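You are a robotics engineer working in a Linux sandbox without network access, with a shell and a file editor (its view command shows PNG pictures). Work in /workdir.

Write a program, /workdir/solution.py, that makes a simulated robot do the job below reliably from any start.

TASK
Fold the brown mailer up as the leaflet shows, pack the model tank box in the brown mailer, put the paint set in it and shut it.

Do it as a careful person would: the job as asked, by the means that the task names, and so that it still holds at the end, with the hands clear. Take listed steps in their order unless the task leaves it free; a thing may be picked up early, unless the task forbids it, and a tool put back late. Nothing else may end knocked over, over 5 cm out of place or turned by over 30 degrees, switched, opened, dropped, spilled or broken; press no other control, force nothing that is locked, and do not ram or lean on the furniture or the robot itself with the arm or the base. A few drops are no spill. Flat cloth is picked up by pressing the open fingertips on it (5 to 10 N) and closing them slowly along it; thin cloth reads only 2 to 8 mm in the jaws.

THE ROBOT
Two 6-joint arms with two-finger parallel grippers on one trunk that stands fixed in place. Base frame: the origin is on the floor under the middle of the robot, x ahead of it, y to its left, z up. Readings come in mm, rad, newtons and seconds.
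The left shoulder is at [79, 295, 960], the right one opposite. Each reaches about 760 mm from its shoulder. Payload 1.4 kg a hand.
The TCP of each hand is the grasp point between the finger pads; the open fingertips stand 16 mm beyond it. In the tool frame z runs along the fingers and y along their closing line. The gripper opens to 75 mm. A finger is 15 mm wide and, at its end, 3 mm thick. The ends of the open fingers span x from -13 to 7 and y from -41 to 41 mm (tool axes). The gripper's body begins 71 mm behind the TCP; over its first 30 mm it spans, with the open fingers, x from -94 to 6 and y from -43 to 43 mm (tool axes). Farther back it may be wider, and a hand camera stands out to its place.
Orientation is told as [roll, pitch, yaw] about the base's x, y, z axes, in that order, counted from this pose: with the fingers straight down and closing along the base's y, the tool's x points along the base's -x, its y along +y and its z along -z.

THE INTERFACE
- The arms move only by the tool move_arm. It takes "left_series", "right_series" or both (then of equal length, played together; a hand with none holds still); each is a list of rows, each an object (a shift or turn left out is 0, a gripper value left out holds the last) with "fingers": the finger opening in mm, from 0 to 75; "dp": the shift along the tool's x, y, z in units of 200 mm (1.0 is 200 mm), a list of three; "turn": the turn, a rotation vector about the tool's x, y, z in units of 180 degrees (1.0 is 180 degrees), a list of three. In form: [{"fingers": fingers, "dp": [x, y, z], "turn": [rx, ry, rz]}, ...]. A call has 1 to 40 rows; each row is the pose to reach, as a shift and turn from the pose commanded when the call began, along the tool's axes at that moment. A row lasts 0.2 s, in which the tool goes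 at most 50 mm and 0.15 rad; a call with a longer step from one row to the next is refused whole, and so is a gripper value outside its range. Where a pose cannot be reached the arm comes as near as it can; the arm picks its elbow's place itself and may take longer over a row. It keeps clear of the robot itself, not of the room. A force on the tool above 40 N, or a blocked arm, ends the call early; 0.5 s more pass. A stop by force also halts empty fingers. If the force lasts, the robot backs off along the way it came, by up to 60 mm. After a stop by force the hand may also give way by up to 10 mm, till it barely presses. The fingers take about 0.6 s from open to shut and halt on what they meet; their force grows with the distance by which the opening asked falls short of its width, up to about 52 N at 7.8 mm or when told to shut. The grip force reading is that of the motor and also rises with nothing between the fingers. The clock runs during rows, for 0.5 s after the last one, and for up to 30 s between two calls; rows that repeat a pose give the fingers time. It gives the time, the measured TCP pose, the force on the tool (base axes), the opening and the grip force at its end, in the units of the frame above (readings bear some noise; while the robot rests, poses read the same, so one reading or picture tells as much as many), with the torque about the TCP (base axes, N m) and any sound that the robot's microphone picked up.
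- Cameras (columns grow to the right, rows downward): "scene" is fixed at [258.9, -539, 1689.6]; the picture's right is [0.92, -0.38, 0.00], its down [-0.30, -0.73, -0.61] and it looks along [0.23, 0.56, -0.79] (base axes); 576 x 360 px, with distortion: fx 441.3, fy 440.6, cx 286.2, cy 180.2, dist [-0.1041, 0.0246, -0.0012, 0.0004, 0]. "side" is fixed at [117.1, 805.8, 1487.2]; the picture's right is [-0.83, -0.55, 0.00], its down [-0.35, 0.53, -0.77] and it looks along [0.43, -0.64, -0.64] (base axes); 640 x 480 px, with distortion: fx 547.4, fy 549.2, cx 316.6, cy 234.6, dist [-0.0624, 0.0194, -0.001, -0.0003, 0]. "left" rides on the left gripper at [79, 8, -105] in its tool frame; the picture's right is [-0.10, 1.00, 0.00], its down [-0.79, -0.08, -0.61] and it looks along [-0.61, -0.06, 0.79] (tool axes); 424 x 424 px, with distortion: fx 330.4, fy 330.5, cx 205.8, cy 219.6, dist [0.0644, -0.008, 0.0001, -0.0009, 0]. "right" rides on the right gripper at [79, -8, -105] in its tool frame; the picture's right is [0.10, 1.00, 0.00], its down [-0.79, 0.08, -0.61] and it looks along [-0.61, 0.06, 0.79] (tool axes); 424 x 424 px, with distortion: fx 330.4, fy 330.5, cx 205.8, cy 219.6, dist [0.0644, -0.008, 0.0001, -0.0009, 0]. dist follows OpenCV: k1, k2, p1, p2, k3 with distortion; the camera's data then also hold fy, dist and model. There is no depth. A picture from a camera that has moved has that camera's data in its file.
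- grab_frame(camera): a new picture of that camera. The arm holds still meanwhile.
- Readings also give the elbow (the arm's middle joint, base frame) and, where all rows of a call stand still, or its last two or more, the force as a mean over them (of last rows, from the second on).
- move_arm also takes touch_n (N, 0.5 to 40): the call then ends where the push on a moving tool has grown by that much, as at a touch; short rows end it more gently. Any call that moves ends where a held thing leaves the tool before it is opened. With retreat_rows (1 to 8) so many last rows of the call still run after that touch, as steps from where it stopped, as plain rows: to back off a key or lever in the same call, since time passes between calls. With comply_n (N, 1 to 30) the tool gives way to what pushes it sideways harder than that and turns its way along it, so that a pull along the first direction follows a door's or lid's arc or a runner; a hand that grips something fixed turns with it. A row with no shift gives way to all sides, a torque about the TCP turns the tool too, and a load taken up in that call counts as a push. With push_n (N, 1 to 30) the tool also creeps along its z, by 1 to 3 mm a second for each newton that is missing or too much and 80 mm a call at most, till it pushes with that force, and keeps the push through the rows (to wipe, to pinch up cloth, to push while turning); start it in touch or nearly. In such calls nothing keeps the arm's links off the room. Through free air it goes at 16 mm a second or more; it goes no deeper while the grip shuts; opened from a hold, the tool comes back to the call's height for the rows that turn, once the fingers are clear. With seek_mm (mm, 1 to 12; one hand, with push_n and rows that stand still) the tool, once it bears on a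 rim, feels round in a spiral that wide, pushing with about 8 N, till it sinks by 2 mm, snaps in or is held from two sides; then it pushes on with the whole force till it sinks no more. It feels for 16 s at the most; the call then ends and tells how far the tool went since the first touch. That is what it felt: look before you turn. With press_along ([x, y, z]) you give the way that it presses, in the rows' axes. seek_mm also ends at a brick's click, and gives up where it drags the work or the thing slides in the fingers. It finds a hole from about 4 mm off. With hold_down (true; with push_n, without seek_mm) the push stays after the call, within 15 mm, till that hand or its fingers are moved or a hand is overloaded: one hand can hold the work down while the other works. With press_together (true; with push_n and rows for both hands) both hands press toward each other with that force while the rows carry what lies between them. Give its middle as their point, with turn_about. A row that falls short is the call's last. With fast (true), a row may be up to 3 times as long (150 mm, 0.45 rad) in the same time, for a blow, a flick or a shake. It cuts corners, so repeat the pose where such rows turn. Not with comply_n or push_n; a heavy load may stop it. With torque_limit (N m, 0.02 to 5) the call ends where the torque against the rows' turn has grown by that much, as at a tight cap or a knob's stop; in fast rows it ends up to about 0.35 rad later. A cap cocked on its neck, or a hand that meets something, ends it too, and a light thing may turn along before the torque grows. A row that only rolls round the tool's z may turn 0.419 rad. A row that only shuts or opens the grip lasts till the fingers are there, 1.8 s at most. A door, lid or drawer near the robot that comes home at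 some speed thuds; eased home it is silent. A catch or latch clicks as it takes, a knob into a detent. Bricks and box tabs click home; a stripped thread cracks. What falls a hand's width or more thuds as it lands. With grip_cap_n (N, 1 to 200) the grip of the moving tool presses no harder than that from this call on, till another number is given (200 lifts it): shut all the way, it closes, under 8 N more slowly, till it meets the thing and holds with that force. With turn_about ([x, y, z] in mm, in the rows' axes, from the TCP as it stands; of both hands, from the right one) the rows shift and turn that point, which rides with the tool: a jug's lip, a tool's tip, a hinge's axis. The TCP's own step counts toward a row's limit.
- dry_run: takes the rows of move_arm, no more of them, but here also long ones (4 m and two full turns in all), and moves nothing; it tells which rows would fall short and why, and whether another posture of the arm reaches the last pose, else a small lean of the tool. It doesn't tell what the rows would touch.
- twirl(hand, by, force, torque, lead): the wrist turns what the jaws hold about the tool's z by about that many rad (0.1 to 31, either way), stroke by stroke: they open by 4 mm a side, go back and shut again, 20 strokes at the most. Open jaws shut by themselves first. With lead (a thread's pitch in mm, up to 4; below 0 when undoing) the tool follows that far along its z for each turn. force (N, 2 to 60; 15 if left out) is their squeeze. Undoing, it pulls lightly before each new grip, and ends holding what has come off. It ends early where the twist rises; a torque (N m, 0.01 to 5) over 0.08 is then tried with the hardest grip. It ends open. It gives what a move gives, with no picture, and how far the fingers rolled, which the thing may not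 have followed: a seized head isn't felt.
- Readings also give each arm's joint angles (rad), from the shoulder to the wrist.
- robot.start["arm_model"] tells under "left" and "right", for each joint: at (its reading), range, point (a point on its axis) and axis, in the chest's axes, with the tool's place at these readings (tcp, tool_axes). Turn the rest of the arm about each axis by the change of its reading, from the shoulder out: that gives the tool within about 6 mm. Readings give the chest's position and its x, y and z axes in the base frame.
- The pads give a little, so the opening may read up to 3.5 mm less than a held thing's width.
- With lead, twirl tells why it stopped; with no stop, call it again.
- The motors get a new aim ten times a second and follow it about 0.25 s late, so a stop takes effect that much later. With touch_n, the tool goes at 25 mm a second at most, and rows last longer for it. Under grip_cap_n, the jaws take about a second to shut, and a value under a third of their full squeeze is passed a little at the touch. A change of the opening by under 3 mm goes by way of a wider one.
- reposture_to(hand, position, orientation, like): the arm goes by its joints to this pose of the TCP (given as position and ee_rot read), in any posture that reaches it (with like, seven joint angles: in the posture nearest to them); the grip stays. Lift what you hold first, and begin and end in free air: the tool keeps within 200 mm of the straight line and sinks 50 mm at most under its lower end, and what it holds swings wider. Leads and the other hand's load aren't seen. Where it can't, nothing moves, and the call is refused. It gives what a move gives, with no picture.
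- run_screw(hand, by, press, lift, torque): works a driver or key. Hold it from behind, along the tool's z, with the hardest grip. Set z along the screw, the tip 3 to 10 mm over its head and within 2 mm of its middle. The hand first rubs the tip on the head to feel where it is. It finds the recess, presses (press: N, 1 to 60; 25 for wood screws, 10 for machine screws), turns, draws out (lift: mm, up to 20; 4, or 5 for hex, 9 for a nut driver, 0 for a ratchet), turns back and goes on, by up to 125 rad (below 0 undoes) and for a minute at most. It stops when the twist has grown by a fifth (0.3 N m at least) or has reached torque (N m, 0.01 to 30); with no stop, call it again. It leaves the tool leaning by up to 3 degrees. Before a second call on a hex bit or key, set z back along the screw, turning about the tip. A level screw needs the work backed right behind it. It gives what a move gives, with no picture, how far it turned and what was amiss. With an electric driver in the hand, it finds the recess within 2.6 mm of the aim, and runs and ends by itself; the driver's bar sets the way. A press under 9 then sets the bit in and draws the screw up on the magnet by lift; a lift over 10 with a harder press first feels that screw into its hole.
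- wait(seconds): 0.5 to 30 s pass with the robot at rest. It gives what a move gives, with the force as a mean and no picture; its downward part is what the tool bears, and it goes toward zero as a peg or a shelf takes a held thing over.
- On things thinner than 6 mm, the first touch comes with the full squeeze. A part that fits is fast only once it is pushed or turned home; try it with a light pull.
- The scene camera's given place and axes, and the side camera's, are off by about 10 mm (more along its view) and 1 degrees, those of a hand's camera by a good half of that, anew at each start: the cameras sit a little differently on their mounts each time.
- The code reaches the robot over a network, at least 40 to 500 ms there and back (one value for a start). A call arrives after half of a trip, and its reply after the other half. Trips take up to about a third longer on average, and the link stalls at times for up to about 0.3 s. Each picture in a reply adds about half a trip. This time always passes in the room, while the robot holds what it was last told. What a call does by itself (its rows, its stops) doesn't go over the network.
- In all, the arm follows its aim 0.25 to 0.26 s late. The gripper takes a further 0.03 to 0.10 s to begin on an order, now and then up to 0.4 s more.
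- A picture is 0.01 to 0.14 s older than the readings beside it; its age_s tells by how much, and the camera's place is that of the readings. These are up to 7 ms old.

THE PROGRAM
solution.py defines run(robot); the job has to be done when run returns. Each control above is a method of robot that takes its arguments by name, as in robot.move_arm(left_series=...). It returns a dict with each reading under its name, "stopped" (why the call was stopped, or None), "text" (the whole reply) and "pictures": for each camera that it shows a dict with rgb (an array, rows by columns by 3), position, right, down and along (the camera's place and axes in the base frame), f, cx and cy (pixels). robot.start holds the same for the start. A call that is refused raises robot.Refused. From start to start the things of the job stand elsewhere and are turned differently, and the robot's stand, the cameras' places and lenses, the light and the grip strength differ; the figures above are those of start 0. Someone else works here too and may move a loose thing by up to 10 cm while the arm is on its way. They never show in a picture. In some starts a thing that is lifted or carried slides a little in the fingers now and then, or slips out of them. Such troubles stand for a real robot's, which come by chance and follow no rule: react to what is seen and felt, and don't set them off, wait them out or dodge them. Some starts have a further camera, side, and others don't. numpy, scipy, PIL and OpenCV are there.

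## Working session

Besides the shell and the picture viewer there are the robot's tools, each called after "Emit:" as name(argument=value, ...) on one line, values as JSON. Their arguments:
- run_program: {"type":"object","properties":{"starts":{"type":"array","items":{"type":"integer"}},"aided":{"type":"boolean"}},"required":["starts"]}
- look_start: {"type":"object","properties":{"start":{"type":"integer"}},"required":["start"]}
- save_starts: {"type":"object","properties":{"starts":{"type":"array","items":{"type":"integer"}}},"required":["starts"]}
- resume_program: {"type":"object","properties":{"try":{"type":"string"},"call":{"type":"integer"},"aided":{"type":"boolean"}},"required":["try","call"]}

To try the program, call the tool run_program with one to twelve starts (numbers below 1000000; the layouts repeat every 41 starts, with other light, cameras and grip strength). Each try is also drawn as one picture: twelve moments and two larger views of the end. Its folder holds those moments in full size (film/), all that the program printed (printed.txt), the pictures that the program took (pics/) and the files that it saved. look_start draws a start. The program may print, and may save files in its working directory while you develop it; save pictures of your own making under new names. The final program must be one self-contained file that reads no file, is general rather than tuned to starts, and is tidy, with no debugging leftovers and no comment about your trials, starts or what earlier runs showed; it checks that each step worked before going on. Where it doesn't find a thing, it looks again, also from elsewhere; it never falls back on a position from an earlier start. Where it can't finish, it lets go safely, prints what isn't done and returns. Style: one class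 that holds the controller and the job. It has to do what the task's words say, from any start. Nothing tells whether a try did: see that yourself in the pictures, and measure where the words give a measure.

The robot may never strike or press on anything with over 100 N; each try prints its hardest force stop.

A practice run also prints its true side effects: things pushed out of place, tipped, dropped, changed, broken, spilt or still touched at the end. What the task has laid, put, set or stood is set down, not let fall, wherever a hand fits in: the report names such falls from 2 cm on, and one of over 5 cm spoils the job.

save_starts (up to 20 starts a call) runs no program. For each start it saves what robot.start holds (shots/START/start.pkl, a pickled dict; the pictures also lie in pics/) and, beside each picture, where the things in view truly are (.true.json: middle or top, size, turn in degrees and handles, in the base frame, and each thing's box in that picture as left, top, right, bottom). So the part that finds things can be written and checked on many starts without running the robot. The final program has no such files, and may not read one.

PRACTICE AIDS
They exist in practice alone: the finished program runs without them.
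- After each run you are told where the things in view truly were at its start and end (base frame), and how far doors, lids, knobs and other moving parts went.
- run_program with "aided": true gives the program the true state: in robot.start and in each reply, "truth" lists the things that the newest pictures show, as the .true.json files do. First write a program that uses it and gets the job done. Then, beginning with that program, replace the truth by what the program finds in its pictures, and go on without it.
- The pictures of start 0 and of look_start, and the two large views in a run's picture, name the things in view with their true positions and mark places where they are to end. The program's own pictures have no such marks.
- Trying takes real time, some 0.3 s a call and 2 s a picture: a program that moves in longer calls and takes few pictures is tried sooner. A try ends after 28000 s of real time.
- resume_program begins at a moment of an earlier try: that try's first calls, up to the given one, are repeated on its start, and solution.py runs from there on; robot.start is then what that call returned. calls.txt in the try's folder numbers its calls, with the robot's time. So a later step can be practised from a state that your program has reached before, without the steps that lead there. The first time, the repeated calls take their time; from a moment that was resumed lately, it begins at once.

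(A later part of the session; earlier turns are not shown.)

```bash
cd /workdir && cat src/b_arm.py src/c_model.py
```

```text
    # ------------------------------------------------------------------ the arms

    def arm_model(self, hand):
        model, start = self.robot.start["arm_model"][hand], self.robot.start
        chest = frame(np.array(start["chest axes"], float).T, start["chest position"])
        tool = frame(Rotation.from_matrix(np.array(model["tool_axes"]).T).as_matrix(), model["tcp"])
        return {"axes": unit(np.array(model["axis"])[JOINTS] @ chest[:3, :3].T),
                "points": carry(chest, np.array(model["point"])[JOINTS]), "tool": chest @ tool,
                "at": np.array(model["at"])[JOINTS], "range": np.array(model["range"])[JOINTS]}

    def read_pose(self, hand):
        rotation = Rotation.from_euler("xyz", self.reading[hand + "_ee_rot"]).as_matrix() @ DOWN
        return frame(rotation, self.reading[hand + "_position"])

    def read_joints(self, hand):
        return np.array(self.reading[hand + "_joint angles"], float)[JOINTS]

    def chain(self, hand, joints):
        """The tool's pose and each joint's axis and place, by the robot's own model."""
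        arm, link, axes, points = self.arms[hand], np.eye(4), [], []
        for axis, point, angle in zip(arm["axes"], arm["points"], joints - arm["at"]):
            axes.append(link[:3, :3] @ axis)
            points.append(carry(link, point))
            rotation = cv2.Rodrigues(axis * angle)[0]
            link = link @ frame(rotation, point - rotation @ point)
        return link @ arm["tool"], np.array(axes), np.array(points)

    def true_chain(self, hand, joints):
        """As chain, with the calibrated joint zeros and the sag under the arm's weight."""
        tool, axes, points = self.chain(hand, joints)
        weights = np.array([[1, 1, 0, 0, 0, 0], [1, 1, 1, 0, 0, 0], [1] * 6]) * np.array([[0.012], [0.008], [0.008]])
        levers = np.array([points[2], points[3], carry(tool, (-40, 0, -140))])[:, None] - points
        load = ((levers[..., 0] * axes[:, 1] - levers[..., 1] * axes[:, 0]) * weights).sum(0)
        return self.chain(hand, joints + self.state[ZERO[hand]] + FLEX * load)

    def tool(self, hand):
        return self.true_chain(hand, self.read_joints(hand))[0]

    def solve(self, hand, pose, joints=None):
        """Joint readings that truly bring the tool to the pose, and their least margin to a joint's end."""
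        if joints is None:
            bearing = SIDE[hand] * np.arctan2(*(pose[:2, 3] - self.arms[hand]["points"][0, :2])[::-1])
            roll = SIDE[hand] * np.arctan2(pose[1, 0] + pose[0, 1], pose[1, 1] - pose[0, 0])
            joints = np.array([bearing, 0.4, 1.6, 1.0, 1.57, (bearing + roll + np.pi) % (2 * np.pi) - np.pi])
        for _ in range(40):
            tool, axes, points = self.true_chain(hand, joints)
            error = np.r_[pose[:3, 3] - tool[:3, 3], 200 * rotvec(pose[:3, :3] @ tool[:3, :3].T)]
            if np.linalg.norm(error) < 0.05:
                ends = self.arms[hand]["range"]
                return joints, min((joints - ends[:, 0]).min(), (ends[:, 1] - joints).min())
            jacobian = np.vstack([np.cross(axes, tool[:3, 3] - points).T, 200 * axes.T])
            step = np.linalg.solve(jacobian.T @ jacobian + 10 * np.eye(6), jacobian.T @ error)
            joints = joints + step / max(1.0, np.abs(step).max() / 0.4)
        return joints, -1.0

    @staticmethod
    def spot(base, point, rotation, opening, at=TIP, push=(0, 0, 0)):
        """The hand with its point `at` on `point`, pushing there; given in the frame `base`, which may be a mirrored one."""
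        axes, lever = base[:3, :3], rotation @ np.asarray(at, float)
        pose = frame(axes @ rotation @ np.diag([1.0, np.sign(np.linalg.det(axes)), 1.0]), carry(base, point - lever))
        force = axes @ np.asarray(push, float)
        return Spot(pose, opening, np.r_[force, np.cross(axes @ lever, force) / 1000])

    def here(self, hand, shift=(0, 0, 0), opening=None):
        """Where the hand is meant to be now, shifted along the base's axes."""
        pose = frame(position=shift) @ self.true_chain(hand, self.joints[hand])[0]
        return Spot(pose, self.opening[hand] if opening is None else opening, np.zeros(6))

    def move(self, pace=30.0, rest=0, cap=None, **paths):
        """Takes the hands through their spots in straight lines, by up to `pace` mm a row."""
        paths = {hand: [path] if isinstance(path, Spot) else path for hand, path in paths.items()}
        last = {hand: self.here(hand)._replace(wrench=self.wrench[hand]) for hand in paths}
        joints = {hand: self.joints[hand] for hand in paths}
        tracks = {hand: [] for hand in paths}
        for k in range(max(map(len, paths.values()))):
            goal = {hand: path[min(k, len(path) - 1)] for hand, path in paths.items()}
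            steps = {hand: inverse(last[hand].pose) @ goal[hand].pose for hand in paths}
            count = int(max(max(np.linalg.norm(step[:3, 3]) / pace, np.linalg.norm(rotvec(step[:3, :3])) / 0.12,
                                np.linalg.norm((goal[hand].wrench - last[hand].wrench)[:3]) / 8)
                            for hand, step in steps.items())) + 1
            for hand, step in steps.items():
                for part in np.arange(1, count + 1) / count:
                    pose = last[hand].pose @ screw(part * np.r_[rotvec(step[:3, :3]), step[:3, 3]])
                    joints[hand], margin = self.solve(hand, pose, joints[hand])
                    if margin < 0.01:
                        raise Trouble(f"the {hand} hand cannot reach {np.round(pose[:3, 3])}")
                    wrench = (1 - part) * last[hand].wrench + part * goal[hand].wrench
                    tracks[hand].append((joints[hand], goal[hand].opening, wrench))
            last = goal
        self.play({hand: track + track[-1:] * rest for hand, track in tracks.items()}, cap)

    def land(self, hand, goal):
        """Sets the hand down on the spot first and only then loads it; gives by how much higher it came to rest."""
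        self.move(pace=8, rest=1, **{hand: Spot(frame(position=-4 * Z) @ goal.pose, goal.opening, np.zeros(6))})
        rise = float(np.clip(self.tool(hand)[2, 3] - goal.pose[2, 3], -4, 4))
        self.move(rest=1, **{hand: goal._replace(pose=frame(position=rise * Z) @ goal.pose)})
        return rise

    def leave(self, hand, *path, pace=15):
        """Unloads the hand where it is, and only then moves it away."""
        self.move(pace=pace, **{hand: [self.here(hand)] * 2 + list(path)})

    def play(self, tracks, cap=None):
        """Runs joint tracks, aiming beyond them by what the joints' friction and the wanted push take up."""
        aims = {}
        for hand, track in tracks.items():
            before, drift, aims[hand] = self.joints[hand], self.drift[hand], []
            for joints, opening, wrench in track:
                drift = np.clip(drift + 3 * (joints - before), -SLACK, SLACK)
                tool, axes, points = self.chain(hand, joints)
                torques = np.cross(axes, tool[:3, 3] - points) @ wrench[:3] / 1000 + axes @ wrench[3:]
                ends = self.arms[hand]["range"]
                aim = np.clip(joints + drift + torques / STIFFNESS, ends[:, 0] + 0.012, ends[:, 1] - 0.012)
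                aims[hand].append(self.chain(hand, aim)[0])
                before = joints
            self.joints[hand], self.opening[hand], self.wrench[hand] = track[-1]
            self.drift[hand] = drift
        rows, last = [], dict(self.aim)
        for k in range(len(track)):
            steps = {hand: inverse(last[hand]) @ aims[hand][k] for hand in tracks}
            steps = {hand: np.r_[rotvec(step[:3, :3]), step[:3, 3]] for hand, step in steps.items()}
            count = int(max(max(np.linalg.norm(s[:3]) / 0.148, np.linalg.norm(s[3:]) / 49.5) for s in steps.values())) + 1
            rows += [{hand: (last[hand] @ screw(steps[hand] * n / count), tracks[hand][k][1]) for hand in tracks}
                     for n in range(1, count + 1)]
            last = {hand: aims[hand][k] for hand in tracks}
        for first in range(0, len(rows), 40):
            self.send(rows[first:first + 40], cap)

    def send(self, rows, cap):
        orders = {} if cap is None else {"grip_cap_n": cap}
        for hand in rows[0]:
            steps = [(inverse(self.aim[hand]) @ row[hand][0], row[hand][1]) for row in rows]
            orders[hand + "_series"] = [{"fingers": float(opening), "dp": (step[:3, 3] / 200).tolist(),
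                                         "turn": (rotvec(step[:3, :3]) / np.pi).tolist()} for step, opening in steps]
        self.reading = self.robot.move_arm(**orders)
        cause = self.reading["stopped"]
        done = int(re.search(r"row (\d+)", cause + " row 1")[1]) if cause else len(rows)
        self.aim.update({hand: pose for hand, (pose, _) in rows[done - 1].items()})
        if not cause and "out of reach" not in self.reading["text"]:
            return
        for hand in [hand for hand in HANDS if f"{hand} hand" in (cause or "")] or rows[0]:
            self.aim[hand] = self.read_pose(hand)
        if cause and "left the tool" in cause and len(rows) > 1:
            return self.send(rows[max(done - 1, 1):], cap)
        for hand in rows[0]:
            self.joints[hand], self.drift[hand], self.wrench[hand] = self.read_joints(hand), np.zeros(6), np.zeros(6)
        raise Trouble(f"a move was cut short: {cause or 'a pose was out of reach'}")

    def anchor(self, hand):
        """If a hand in free air is well off its aim, the aim has been lost in a stop; gives it anew, absolutely."""
        aim = self.aim[hand]
        if np.linalg.norm(self.chain(hand, self.joints[hand])[0][:3, 3] - self.read_pose(hand)[:3, 3]) > 7:
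            angles = Rotation.from_matrix(aim[:3, :3] @ DOWN).as_euler("xyz")
            self.reading = self.robot.reposture_to(hand=hand, position=aim[:3, 3].tolist(), orientation=angles.tolist(),
                                                   like=self.reading[hand + "_joint angles"])

    def settle(self, *hands):
        """Nudges hands in free air until they are within a millimetre or so of where they are meant to be."""
        for _ in range(2):
            tracks = {}
            for hand in hands:
                wanted, joints = self.joints[hand], self.read_joints(hand)
                miss = self.chain(hand, wanted)[0][:3, 3] - self.chain(hand, joints)[0][:3, 3]
                if np.linalg.norm(miss) > 1.3:
                    error, lead = wanted - joints, self.drift[hand] + wanted - joints
                    lead = np.where(lead * error > 0, np.maximum(abs(lead), 0.7 * SLACK), SLACK) * np.sign(error)
                    tracks[hand] = np.where(abs(error) > 0.001, lead, self.drift[hand])
            if not tracks:
                return
            self.drift.update(tracks)
            self.send([{hand: (self.chain(hand, self.joints[hand] + lead)[0], self.opening[hand])
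                        for hand, lead in tracks.items()}], None)

    def grip(self, hand, opening, cap=None, rest=0):
        self.play({hand: [(self.joints[hand], opening, self.wrench[hand])] * (1 + rest)}, cap)
        return self.reading[hand + "_opening"]

    # ------------------------------------------------------------------ keeping clear

    @staticmethod
    def hull(hand, opening):
        """Balls (x, y, z, radius) in tool axes that make up the hand."""
        rows = [(14, -3, 1.5), (5, -11, 2.5), (-4, -18, 3), (-16, -25, 4), (-30, -33, 5.5), (-45, -45, 7.5), (-62, -70, 10)]
        balls = [(x, side * (opening / 2 + r), z, r) for z, far, r in rows for side in (-1, 1)
                 for x in np.linspace(far, 7 - r, 2 + int(-far / 12))]
        balls += [(x, y, -86, 15) for x in np.linspace(-79, -9, 5) for y in (-28, -9, 9, 28)]
        balls += [(-44, 0, z, 35) for z in (-130, -160, -190)]
        balls += [(x, -8 * SIDE[hand], -105, r) for x, r in ((15, 12), (35, 12), (55, 12), (82, 24))]
        return np.array(balls, float)

    def balls(self, hand, joints, opening):
        """The hand, wrist and forearm as balls in the base frame."""
        tool, axes, points = self.true_chain(hand, joints)
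        hull = self.hull(hand, opening)
        wrist = points[4] - axes[4] * ((points[4] - points[3]) @ axes[4])
        arm = [np.r_[wrist + axes[4] * d, 35] for d in (-67, -33, 0, 33, 67)] + [np.r_[points[3], 54]]
        arm += [np.r_[points[3] + (points[2] - points[3]) * part, 32] for part in np.linspace(0.2, 1, 6)]
        return np.vstack([np.c_[carry(tool, hull[:, :3]), hull[:, 3]], arm])

    def card_gaps(self, balls):
        """For each panel, how far the nearest ball is from it."""
        gaps = []
        for panel, pose in zip(self.panels, self.panel_poses()):
            local = carry(inverse(pose), balls[:, :3])
            beside = np.maximum((local[:, :2] @ panel.normals.T - panel.limits).max(1), 0)
            gaps.append((np.hypot(beside, local[:, 2] - CARD / 2) - balls[:, 3]).min() - CARD / 2)
        return np.array(gaps)

    def room_gap(self, balls):
        """How far the balls are from the robot's own platform and from the things that stand about."""
        gaps = []
        for pose, half in self.obstacles + [(frame(position=(0, 0, 840)), (172, 450, 25))]:
            beyond = np.maximum(np.abs(carry(inverse(pose), balls[:, :3])) - half, 0)
            gaps.append((np.linalg.norm(beyond, axis=1) - balls[:, 3]).min())
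        return min(gaps)

    @staticmethod
    def arm_gap(one, two):
        return (np.linalg.norm(one[:, None, :3] - two[:, :3], axis=2) - one[:, 3:] - two[:, 3]).min()

    def gaps(self, hand, joints, opening):
        balls, other = self.balls(hand, joints, opening), OTHER[hand]
        return np.array([(balls[:, 2] - balls[:, 3]).min() - TABLE, self.card_gaps(balls).min(), self.room_gap(balls),
                         self.arm_gap(balls, self.balls(other, self.joints[other], self.opening[other]))])

    def route(self, hand, goal):
        """A joint track to the goal that keeps clear of everything: straight if it can be, else by way of higher poses."""
        start, (end, margin) = self.joints[hand], self.solve(hand, goal.pose)
        if margin < 0.01:
            raise Trouble(f"the {hand} hand cannot reach {np.round(goal.pose[:3, 3])}")
        openings = (self.opening[hand], goal.opening)
        ends = [self.gaps(hand, joints, opening) for joints, opening in zip((start, end), openings)]

        def lifted(joints, rise, back):
            pose = self.true_chain(hand, joints)[0]
            inward = unit((self.arms[hand]["points"][0] - pose[:3, 3]) * (1, 1, 0))
            found, margin = self.solve(hand, frame(position=rise * Z + back * inward) @ pose, joints)
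            return found if margin > 0.02 else None

        def leg(first, second):
            reach = np.linalg.norm(self.chain(hand, second)[0][:3, 3] - self.chain(hand, first)[0][:3, 3])
            return list(np.linspace(first, second, int(max(reach / 40, np.abs(second - first).max() / 0.12)) + 2)[1:])

        best = (-np.inf, None)
        for rise, back in ((0, 0), (40, 0), (80, 20), (60, 80), (130, 40), (110, 120), (200, 100), (180, 180)):
            vias = [lifted(joints, rise, back) for joints in (start, end)] if rise else []
            stops = [start] + [via for via in vias if via is not None] + [end]
            track = sum((leg(a, b) for a, b in zip(stops, stops[1:])), [])
            places = np.array([self.chain(hand, joints)[0][:3, 3] for joints in [start] + track])
            slack = np.inf
            for joints, place in zip(track, places[1:]):
                away = np.linalg.norm(place - places[[0, -1]], axis=1)
                wanted = np.minimum(22, np.min([gap - 3 + 0.15 * d for gap, d in zip(ends, away)], axis=0))
                slack = min(slack, (self.gaps(hand, joints, goal.opening) - wanted).min())
                if slack < best[0]:
                    break
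            if slack > best[0]:
                best = (slack, track)
            if slack >= 0:
                break
        if best[0] < -12:
            raise Trouble(f"the {hand} hand finds no clear way")
        return [(joints, goal.opening, np.zeros(6)) for joints in best[1]]

    def travel(self, **goals):
        """Takes the hands through free air to their goals, together where they stay apart."""
        tracks = {hand: self.route(hand, goal) for hand, goal in goals.items()}
        count = max(map(len, tracks.values()))
        tracks = {hand: track + track[-1:] * (count - len(track)) for hand, track in tracks.items()}
        if len(tracks) == 2 and min(self.arm_gap(self.balls("left", *a[:2]), self.balls("right", *b[:2]))
                                    for a, b in zip(tracks["left"], tracks["right"])) < 20:
            for hand, goal in goals.items():
                self.travel(**{hand: goal})
        else:
            self.play({hand: track + track[-1:] for hand, track in tracks.items()})
            for hand in goals:
                self.anchor(hand)

    # ------------------------------------------------------------------ the mailer's model

    @staticmethod
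    def cut_panels():
        def panel(name, parent, pivot, across, outline):
            outline = np.array(outline, float)
            normals = unit((np.roll(outline, -1, 0) - outline) @ [[0, -1], [1, 0]])
            return Panel(name, parent, np.r_[pivot, CARD / 2], np.array([across[1], -across[0], 0.0]), outline, normals,
                         (normals * outline).sum(1))

        panels = [panel("base", None, (0, 0), (0, 0), BASE)] + [panel(*row) for row in PANELS[:4]]
        middle = [p.name for p in panels]
        for hand, side in SIDE.items():
            for name, parent, pivot, across, outline in PANELS[4:]:
                flip = np.array([side, 1])
                panels.append(panel(f"{hand} {name}", parent if parent in middle else f"{hand} {parent}",
                                    flip * pivot, flip * across, (flip * outline)[::side]))
        return panels

    def box(self):
        return frame(Rotation.from_euler("xyz", self.state[POSE][:3]).as_matrix(), self.state[POSE][3:])

    def side(self, hand, pose=None):
        """The mailer's frame with u towards that hand."""
        return (self.box() if pose is None else pose) @ np.diag([SIDE[hand], 1.0, 1.0, 1.0])

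    def crease(self, name, towards, poses=None):
        """A frame on the panel's crease that rides with its parent: u along it, the way of `towards`; v across it."""
        panel = self.panels[self.index[name]]
        pose = (self.panel_poses() if poses is None else poses)[self.index[panel.parent]]
        along = panel.axis * np.sign(pose[:3, :3] @ panel.axis @ towards)
        return pose @ frame(np.array([along, np.cross(Z, panel.axis), Z]).T, panel.pivot * (1, 1, 0))

    def fold(self, name):
        return np.degrees(self.state[FOLDS][self.index[name] - 1])

    def panel_poses(self):
        """For each panel, the pose that takes the flat blank's coordinates to the base frame."""
        poses = [self.box()]
        for panel, angle in zip(self.panels[1:], self.state[FOLDS]):
            rotation = cv2.Rodrigues(panel.axis * angle)[0]
            poses.append(poses[self.index[panel.parent]] @ frame(rotation, panel.pivot - rotation @ panel.pivot))
        return np.array(poses)

    def restart(self, where, values, deviations):
        """Sets part of the state anew, unrelated to all that is known."""
        where = np.arange(len(self.state))[where]
        self.state[where] = values
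        self.spread[where, :] = self.spread[:, where] = 0
        self.spread[where, where] = np.square(deviations)

    def expect(self, name, degrees, doubt):
        self.restart(FOLDS.start + self.index[name] - 1, np.radians(degrees), np.radians(doubt))

    def place(self, pose, doubt):
        """Takes the mailer to lie on the table about there."""
        yaw = np.arctan2(pose[1, 0], pose[0, 0])
        self.restart(POSE, [0, 0, yaw, pose[0, 3], pose[1, 3], TABLE], [1e-3, 1e-3, doubt / 150, doubt, doubt, 0.1])

    def edge_marks(self):
        """Points along the cut edges and the creases: panel, place, direction out of the panel, whether a crease."""
        marks = []
        for k, panel in enumerate(self.panels[1:], 1):
            corners = panel.outline
            for n, (first, second) in enumerate(zip(corners, np.roll(corners, -1, 0))):
                count = max(1, int(np.linalg.norm(second - first) / 5))
                for part in (np.arange(count) + 0.5) / count:
                    point, crease = first + part * (second - first), n == len(corners) - 1
                    beyond = point + 2.5 * panel.normals[n]
                    joined = any((p.normals @ beyond < p.limits).all() for p in self.panels)
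                    notch = np.hypot(point[0], point[1] + 112) < 13
                    slot = abs(abs(point[0]) - 88) < 3 and abs(point[1]) < 14 or abs(point[0]) > 215 and abs(point[1]) < 12
                    rim = crease and panel.name.endswith(("top", "inner"))
                    if (crease or not joined) and not (notch or slot or rim):
                        marks.append((k, *point, *panel.normals[n], crease))
        marks = np.array(marks)
        flat = np.zeros((len(marks), 1))
        owners = marks[:, 0].astype(int)
        moved = np.eye(len(self.panels), dtype=bool)
        for k, panel in enumerate(self.panels[1:], 1):
            moved[k] |= moved[self.index[panel.parent]]
        return {"panel": owners, "point": np.c_[marks[:, 1:3], flat + CARD / 2], "out": np.c_[marks[:, 3:5], flat],
                "crease": marks[:, 5] > 0, "moved": moved[owners, 1:]}
```

```bash
cd /workdir && cat src/e_job.py
```

```text
    # ------------------------------------------------------------------ small moves

    @staticmethod
    def tilted(yaw, pitch, roll=0, swing=0):
        """Tool axes: fingers down and the camera `yaw` degrees from +u; the wrist then leant to +u, to -v, swung about z."""
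        return turn(Z, swing) @ turn(U, roll) @ turn(V, pitch) @ turn(Z, yaw) @ np.diag([1.0, -1.0, -1.0])

    @staticmethod
    def flap(along, radius, degrees, outside=0.0):
        """A point of a panel folded that far, in its crease's frame, and the way that folds it further."""
        c, s = polar(degrees)
        return np.array([along, radius * c + outside * s, CARD / 2 + radius * s - outside * c]), np.array([0, -s, c])

    def supposing(self, **folds):
        """The panels' poses if these creases stood at these angles."""
        kept = self.state.copy()
        for name, degrees in folds.items():
            self.state[FOLDS.start + self.index[name.replace("_", " ")] - 1] = np.radians(degrees)
        poses, self.state = self.panel_poses(), kept
        return poses

    def outside(self, base, name, u, v, depth, folds):
        """A point off the panel's outer face (u, v as on the blank's right half) and its inward normal, in that frame."""
        pose = inverse(base) @ self.supposing(**folds)[self.index[name]]
        return carry(pose, (-u if name.startswith("left") else u, v, -depth)), pose[:3, 2]

    def mark_room(self, edge):
        """Notes the table's front edge, and keeps the arms off the leaflet, which leans at the back beside the blank."""
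        beside = self.box()[1, 3]
        self.edge, self.lane = edge, np.clip(beside, -105, 90)
        foot = frame(turn(V, 36), (edge + 305, beside + 400, TABLE))
        self.obstacles = [(foot @ frame(position=(50, 0, 165)), (50, 290, 165))]

    def site(self, yaw, nearest, margin):
        """A place for the mailer, no nearer to the robot than `nearest` and `margin` behind the table's edge."""
        return frame(turn(Z, yaw + 0.04 * self.lane), (max(nearest, self.edge + margin), self.lane, TABLE))

    def park(self, *hands):
        self.travel(**{hand: Spot(frame(turn(Z, SIDE[hand] * 60) @ DOWN, (300, -SIDE[hand] * 300, 940)), 75, np.zeros(6))
                       for hand in hands})

    def hold_down(self, hand, u, v, pitch, opening):
        """Pins the card to the table with both open fingertips."""
        base, rotation = self.side(hand), self.tilted(0, pitch)
        self.travel(**{hand: self.spot(base, (u, v, 25), rotation, opening, POINT)})
        self.land(hand, self.spot(base, (u, v, CARD), rotation, opening, POINT, -11 * Z))

    def check_grip(self, hand, what, cap=200):
        """Gives the fingers time to shut on a single layer of card, and shuts them anew if they hold it too weakly."""
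        for _ in range(3):
            if self.reading[hand + "_opening"] < 6:
                if self.reading[hand + "_grip_force"] > min(cap, 40) * 0.6:
                    break
                self.grip(hand, 8, cap)
            self.grip(hand, 0, cap, rest=3)
        if not 0.8 < self.reading[hand + "_opening"] < 6:
            raise Trouble(f"the {hand} hand missed {what}")

    def lift_off(self, hand, rise=30):
        self.leave(hand, self.here(hand, rise * Z))

    def drag(self, target):
        """Slides the blank to the target under two fingertips."""
        now = self.box()
        spin = np.degrees(rotvec(target[:3, :3] @ now[:3, :3].T))[2]
        middle = (now[:3, 3] + target[:3, 3]) / 2
        hand = "left" if middle[1] > 0 else "right"
        way = (self.arms[hand]["points"][0] - middle) * SIDE[hand]
        bearing = np.degrees(np.arctan2(way[1], way[0]))
        first, last = (self.side(hand, frame(turn(Z, bearing + part * spin), pose[:3, 3]))
                       for part, pose in ((-0.5, now), (0.5, target)))
        rotation, point, press = self.tilted(0, 15), CARD * Z, -9 * Z
        self.travel(**{hand: self.spot(first, 25 * Z, rotation, 75, POINT)})
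        point = point + Z * self.land(hand, self.spot(first, point, rotation, 75, POINT, press))
        pull = 4 * unit(-carry(inverse(last), now[:3, 3]))
        for _ in range(3):
            self.move(pace=15, rest=1, **{hand: self.spot(last, point, rotation, 75, POINT, press + pull)})
            miss = carry(inverse(last) @ self.tool(hand), POINT) * (1, 1, 0)
            if np.linalg.norm(miss) < 5:
                break
            pull = pull - 0.12 * miss
        self.lift_off(hand)
        self.place(target, 10)
        return hand

    def within_reach(self, hand, spot):
        """The spot, drawn towards the middle of the hand's range until the arm is at ease there."""
        way = np.array([350, -SIDE[hand] * 150, 880]) - spot.pose[:3, 3]
        for part in np.linspace(0, 1, 9):
            nearer = spot._replace(pose=frame(position=part * way) @ spot.pose)
            joints, margin = self.solve(hand, nearer.pose)
            if margin > 0.15 and self.room_gap(self.balls(hand, joints, spot.opening)) > 30:
                break
        return nearer

    def look(self, hand, u=120, v=-20, z=110):
        self.travel(**{hand: self.within_reach(hand, self.spot(self.side(hand), (u, v, z), self.tilted(0, 10, 10), 75))})
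        return self.fit(self.snap(hand), (40, 25, 15, 8, 5, 3, 3))

    def calibrate(self):
        """Each hand looks at the flat blank from several postures, which gives its joint zeros and its camera's mount."""
        base = frame(turn(Z, -90), self.box()[:3, 3])
        views = [((110, 0, 120), 0, 10, 15), ((95, -10, 90), -80, 15, 15), ((110, 20, 80), 0, 35, -25),
                 ((110, 0, 90), -45, 5, 35), ((100, 30, 110), 30, 30, 25)]
        for n, (point, *angles) in enumerate(views):
            self.travel(**{hand: self.within_reach(hand, self.spot(self.side(hand, base), point, self.tilted(*angles), 75))
                           for hand in HANDS})
            for hand in HANDS:
                shot = self.snap(hand)
                self.learn_fingertips(shot)
                self.fit(shot, (45, 35, 25, 15, 8, 5, 3, 3) if n < 2 else (20, 12, 6, 3, 3))

    # ------------------------------------------------------------------ the long walls

    def pry_front(self, hand):
        """One fingertip pins the base behind the crease, the other presses on the front wall's edge and rolls it up."""
        crease, point, span = self.crease("front", SIDE[hand] * -V), np.array([35, -8, CARD]), WALL + 8
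        pitch = 10 if self.fold("front") < 8 else 35

        def spot(roll, opening, gap, press=12, rise=0):
            return self.spot(crease, point + rise * Z, self.tilted(0, pitch, roll), opening, near_pad(gap), -press * Z)

        self.travel(**{hand: spot(-3, 75, 75, 0, 20 + self.fold("front") / 2)})
        self.settle(hand)
        point[2] += self.land(hand, spot(-3, 75, 75))
        self.move(cap=13, rest=3, **{hand: spot(-3, span - 22, span - 2)})
        gap = self.reading[hand + "_opening"]
        roll = max([26] + [roll for roll in range(28, 42, 2) if self.solve(hand, spot(roll, 75, gap).pose)[1] > 0.24])
        self.move(**{hand: spot(roll, span - 22, gap)})
        self.move(rest=2, cap=200, **{hand: spot(roll - 6, 75, gap, 0)})
        self.move(pace=15, **{hand: spot(10, 75, span, 0, 35)})

    def swing_front(self, hand, target):
        """The far pad swings the front wall up by its edge; the hand grips it, slides the blank home and bends it far in."""
        crease, start = self.crease("front", SIDE[hand] * -V), self.fold("front")
        shallow = min(14, self.flap(0, WALL, start, 1.5)[0][2] - 7)

        def at_edge(degrees, force=0, squeeze=0, shift=(0, 0, 0)):
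            point, onward = self.flap(38, WALL, degrees, 1.5)
            depth = np.interp(degrees, (40, 70), (shallow, 30)) * np.r_[0, polar(78)]
            return self.spot(crease, point - depth + shift, self.tilted(0, 35, -12), 45, far_pad(45),
                             force * onward + squeeze * np.cross(U, onward))

        def gripping(degrees, gap=3, opening=0, push=(0, 0, 0), radius=30):
            point = self.flap(38, radius, degrees, 1.5)[0]
            return self.spot(crease, point, self.tilted(0, 35, degrees - 90), opening, far_pad(gap), push)

        self.hold_down(OTHER[hand], 45, 4, 38, 62)
        self.travel(**{hand: at_edge(start, shift=(0, 10, 22))})
        self.move(pace=10, **{hand: at_edge(start, shift=(0, 7, 0))})
        self.settle(hand)
        self.move(rest=2, **{hand: at_edge(start, squeeze=3)})
        self.move(pace=8, **{hand: [at_edge(a, 3.5 * min(1, (a - start) / 25), np.interp(a, (35, 60), (3, 0)))
                                    for a in np.linspace(start, 70, 7)]})
        self.move(pace=8, rest=3, **{hand: [gripping(78, 25, 25, -3 * V), gripping(78, 10, 10, -2 * V), gripping(78)]})
        self.check_grip(hand, "the front wall")
        self.lift_off(OTHER[hand])
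        self.park(OTHER[hand])
        self.move(pace=10, **{hand: gripping(96)})
        self.place(target, 8)
        crease = self.crease("front", SIDE[hand] * -V)
        self.move(pace=15, **{hand: gripping(96)})
        bends = [gripping(degrees, push=-5 * Z) for degrees in (105, 115, 121, 127, 133)]
        self.move(pace=10, rest=1, **{hand: [spot for spot in bends if self.solve(hand, spot.pose)[1] > 0.14]})
        self.move(pace=10, **{hand: [gripping(degrees, push=-2 * Z) for degrees in (110, 92)]})
        self.grip(hand, 36, rest=2)
        self.move(**{hand: gripping(92, 3, 36, radius=85)})
        self.expect("front", 66, 8)

    def take_wing(self):
        """The left hand tips the blank up by its front wall, and the right one takes the lid's wing between its fingers."""
        crease = self.crease("right wing", -U)

        def under(v, z, gap=45, opening=45):
            return self.spot(crease, (-12, v, z), self.tilted(0, 20, WING - 90), opening, far_pad(gap))

        self.travel(right=under(72, 28))
        self.move(pace=10, right=under(66, 5), left=self.on_front("left", rise=1, roll=6))
        self.settle("right")
        self.move(pace=6, right=[under(46, 5), under(38, 7), under(29, 11)])
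        self.move(pace=6, left=self.on_front("left", press=7))
        self.move(pace=8, cap=14, rest=5, right=[under(28, 14, 20, 20), under(29, 15, 3, 0)])
        self.check_grip("right", "the lid's wing", 14)

    def lift_back(self):
        """The right hand lifts the lid by its wing until the back wall's crease has given."""
        def holding(back, lid, force, wing=WING):
            poses = self.supposing(back=back, lid=lid)
            spot = self.spot(self.crease("right wing", -U - Z, poses), self.flap(-12, 33, wing, 1.5)[0],
                             self.tilted(0, 20 - 0.66 * back, wing - 90), 0, far_pad(3))
            return spot._replace(wrench=np.r_[force * poses[self.index["back"]][:3, 2], 0, 0, 0])

        self.hold_down("left", 45, -10, 38, 52)
        self.move(pace=15, right=[holding(back, min(back / 3, 8), min(1.6, back / 20)) for back in range(8, 89, 10)])
        self.move(pace=15, right=[holding(85, 8, 1.4, 5), holding(82, 8, 1.2, -18), holding(70, 5, 1, 3), holding(46, 0, 0, 10)])
        self.grip("right", 30, cap=200, rest=2)
        self.move(right=Spot(self.here("right").pose @ frame(position=-45 * Z), 30, np.zeros(6)))
        self.lift_off("left")
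        self.expect("back", 42, 10)
        self.expect("right wing", 0, 6)

    def behind_lid(self, degrees, radius=111, pitch=62, force=0, inward=0, along=62, gap=0):
        """The right hand's shut fingers at the outer face of the back wall or the lid, pushing it on and towards its crease."""
        point, onward = self.flap(along, radius, degrees, 2 + gap + 12 * max(0, polar(degrees)[0]))
        return self.spot(self.crease("back", -V), point, self.tilted(-90, pitch), 0, (7, 0, 15),
                         force * onward + inward * np.cross(U, onward))

    def press_back(self, force):
        """Pushes the back wall over and presses it far down, so that it springs back to nearly upright."""
        start = self.fold("back")
        self.hold_down("left", 165, 0, 41, 75)
        beside = self.behind_lid(start, 128, 72, along=155, gap=14)
        self.travel(right=beside._replace(pose=frame(position=30 * Z) @ beside.pose))
        self.move(pace=15, right=[beside, self.behind_lid(start, 128, 72, along=70, gap=14)])
        self.move(pace=12, right=[self.behind_lid(*row) for row in np.linspace((start, 128, 72, 0, 0, 70), (100, 114, 64, 2.3, 1.5, 64), 6)])
        down = [(116, 110, 58, 2.6, 1.5), (130, 100, 50, 3, 1.5), (138, 80, 42, 3.8, 2.5), (144, 60, 35, 7, 3.5), (150, 52, 35, 13, 4.5)]
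        self.move(pace=10, right=[self.behind_lid(*row) for row in down])
        for extra in (-3, 0):
            self.move(pace=10, rest=1, right=self.behind_lid(154, 52, 35, force + extra, 0.34 * (force + extra)))
        up = [(146, 52, 35, 6, 2), (138, 55, 38, 2.5, 1), (125, 58, 45, 1.5), (110, 66, 54, 0.8), (95, 72, 62), (80, 75, 62),
              (80, 85, 62, 0, 0, 150, 10)]
        self.move(pace=12, right=[self.behind_lid(*row) for row in up])
        self.lift_off("left")
        self.expect("back", 86, 6)
        for hand in HANDS:
            self.expect(f"{hand} back ear", -20, 10)

    def nudge_back(self):
        """Brings the back wall as far forward as its crease will keep it."""
        start = self.fold("back")
        self.travel(right=self.behind_lid(start, along=150, gap=16))
        self.move(pace=15, right=[self.behind_lid(start, gap=16)] + [self.behind_lid(b, force=0.5) for b in (85, 101)]
                  + [self.behind_lid(84, gap=10), self.behind_lid(84, along=150, gap=12)])
        self.expect("back", 86, 3)

    def on_front(self, hand, gap=3, opening=0, press=0, rise=0, roll=0):
        """The hand astride the front wall; with a roll, the mailer is tipped up about that hand's side."""
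        base = self.side(hand) @ frame(position=88 * U) @ frame(turn(V, roll), (0, 0, rise)) @ frame(position=-88 * U)
        point = (38, -49.5 + min(4, gap - 3), CARD if self.fold(hand + " outer") < 45 else 26)
        return self.spot(base, point, self.tilted(0, 33), opening, far_pad(gap), -press * Z)

    def hold_front(self, hand):
        """Stands the front wall upright between the fingers, which from then on hold the whole mailer."""
        self.travel(**{hand: self.on_front(hand, 52, 52, rise=75)})
        self.move(pace=15, **{hand: self.on_front(hand, 52, 52, rise=15)})
        self.settle(hand)
        press = 6 if self.fold(hand + " outer") < 45 else 0
        self.move(pace=8, rest=1, **{hand: self.on_front(hand, 52, 52, rise=-press / 2)})
        self.move(pace=4, cap=200, rest=3, **{hand: [self.on_front(hand, gap, gap, press) for gap in (52, 40, 30, 20, 12)]
                                              + [self.on_front(hand, press=press)]})
        self.check_grip(hand, "the front wall")
        self.expect("front", 90, 2)

    def carry_to(self, hand, target):
        """The hand that holds the front wall slides the mailer to the target."""
        self.move(**{hand: self.on_front(hand, rise=3)})
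        self.place(target, 5)
        self.move(pace=15, **{hand: self.on_front(hand, rise=3)})
        self.settle(hand)
        self.set_down(hand)

    def set_down(self, hand):
        """The hand that holds the front wall presses the mailer on the table."""
        self.move(pace=8, rest=1, **{hand: self.on_front(hand, rise=-4)})
        self.move(rest=1, **{hand: self.on_front(hand, press=6)})

    def drop_front(self, hand):
        self.leave(hand)
        self.grip(hand, 24, rest=2)
        self.lift_off(hand, 80)

    # ------------------------------------------------------------------ the sides

    def stroke_ear(self, hand, wall, tilt, end):
        """The shut fingers stroke the ear round, low down, and go back the way they came."""
        base, name = self.side(hand), f"{hand} {wall} ear"
        start, rest = self.fold(name), 0.53 * end

        def spot(degrees, force=0, gap=0, shift=(0, 0, 0)):
            point, onward = self.outside(base, name, np.interp(degrees, (20, 60), (126, 124)), 65 if wall == "back" else -65,
                                         gap + 2 + 3 * abs(polar(degrees)[1]), {name: degrees})
            return self.spot(base, np.r_[point[:2], 14] + shift, self.tilted(*tilt), 0, (3, 0, 15), force * onward * (1, 1, 0))

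        self.travel(**{hand: spot(start, gap=14, shift=(30, 0, 20))})
        self.move(pace=12, **{hand: spot(start, gap=14)})
        self.settle(hand)
        self.move(pace=10, rest=1, **{hand: [spot(degrees, np.interp(degrees - start, (0, 20, 190), (0, 1, 1.8)))
                                             for degrees in np.linspace(start, end, int((end - start) / 18) + 2)]})
        back = [spot(degrees, force) for degrees, force in np.linspace((end - 15, 0.8), (rest - 12, 0), 4)]
        self.move(pace=12, **{hand: back + [spot(rest - 20, 0, 5, (25, 0, 20))]})
        self.expect(name, rest, 10)

    def fold_ears(self, hand):
        self.stroke_ear(hand, "back", (-90, 52, 8, -25), 115)
        self.look(hand)
        self.stroke_ear(hand, "back", (12, 46, 24, -6), 170)
        self.stroke_ear(hand, "front", (0, 45, 2, 0), 170)

    def roll_side(self, hand):
        """Sweeps the side flap up and over the ears, then pinches it and draws it down until its tab clicks."""
        crease, holder = self.crease(hand + " outer", -U), OTHER[hand]
        held = inverse(self.tool(holder)) @ self.box()

        def spot(point, axis=90, gap=0, opening=None, push=(0, 0, 0)):
            return self.spot(crease, point, self.tilted(0, 25, axis - 90), gap if opening is None else opening,
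                             (2, gap / 2 + 2, 15.3), push)

        def flap(outer, top, inner, radius):
            folds = {hand + " outer": outer, hand + " top": top, hand + " inner": inner}
            return self.outside(crease, hand + " inner", 156 + radius, -10, 0, folds)

        self.travel(**{hand: spot((10, 142, 30), 40)})
        self.move(pace=10, **{hand: spot((10, 140, 7), 40), holder: self.on_front(holder, rise=2, roll=4)})
        self.settle(hand)
        self.move(pace=8, **{hand: spot((10, 116, 7), 40)})
        self.set_down(holder)
        self.place(self.tool(holder) @ held, 3)
        crease, sweep = self.crease(hand + " outer", -U), []
        for folds in ((15, 6, 6), (40, 10, 10), (65, 14, 14), (86, 20, 20), (88, 40, 38), (88, 55, 45)):
            point, onward = flap(*folds, 42)
            if sum(folds) < 53:
                point = flap(*folds, 60)[0] - 20 * np.r_[0, polar(53)]
            sweep.append(spot(point, np.clip(sum(folds) - 30, 40, 90), 70 * (sum(folds) > 160), push=0.7 * onward))
        self.move(pace=15, **{hand: sweep})
        down = [flap(90, 90, inner, radius)[0] for inner, radius in ((30, 45), (45, 48), (57, 52), (65, 55))]
        self.move(pace=10, rest=1, **{hand: [spot(point, gap=min(70, 1 - point[1])) for point in down]})
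        self.move(pace=4, rest=5, cap=200, **{hand: [spot((10, -22, 10), gap=23), spot((10, -10, 10), gap=9, opening=0)]})
        self.grip(hand, 0, cap=8, rest=2)
        self.move(pace=3, rest=2, **{hand: [spot((10, -10, 5), gap=9, opening=0, push=-force * Z) for force in (4, 8, 11)]})
        self.leave(hand)
        self.grip(hand, 28, cap=200, rest=2)
        self.lift_off(hand, 85)
        for name, degrees in (("outer", 90), ("top", 80), ("inner", 98), ("front ear", 90), ("back ear", 90)):
            self.expect(f"{hand} {name}", degrees, 5)

    def seat_side(self, hand):
        """Presses the rolled side's top strip level."""
        base, rotation = self.side(hand), self.tilted(0, 8, 10)
        self.travel(**{hand: self.spot(base, (85, -3, 82), rotation, 30, POINT)})
        self.settle(hand)
        self.land(hand, self.spot(base, (85, -3, 64), rotation, 30, POINT, -14 * Z))
        self.lift_off(hand)
```

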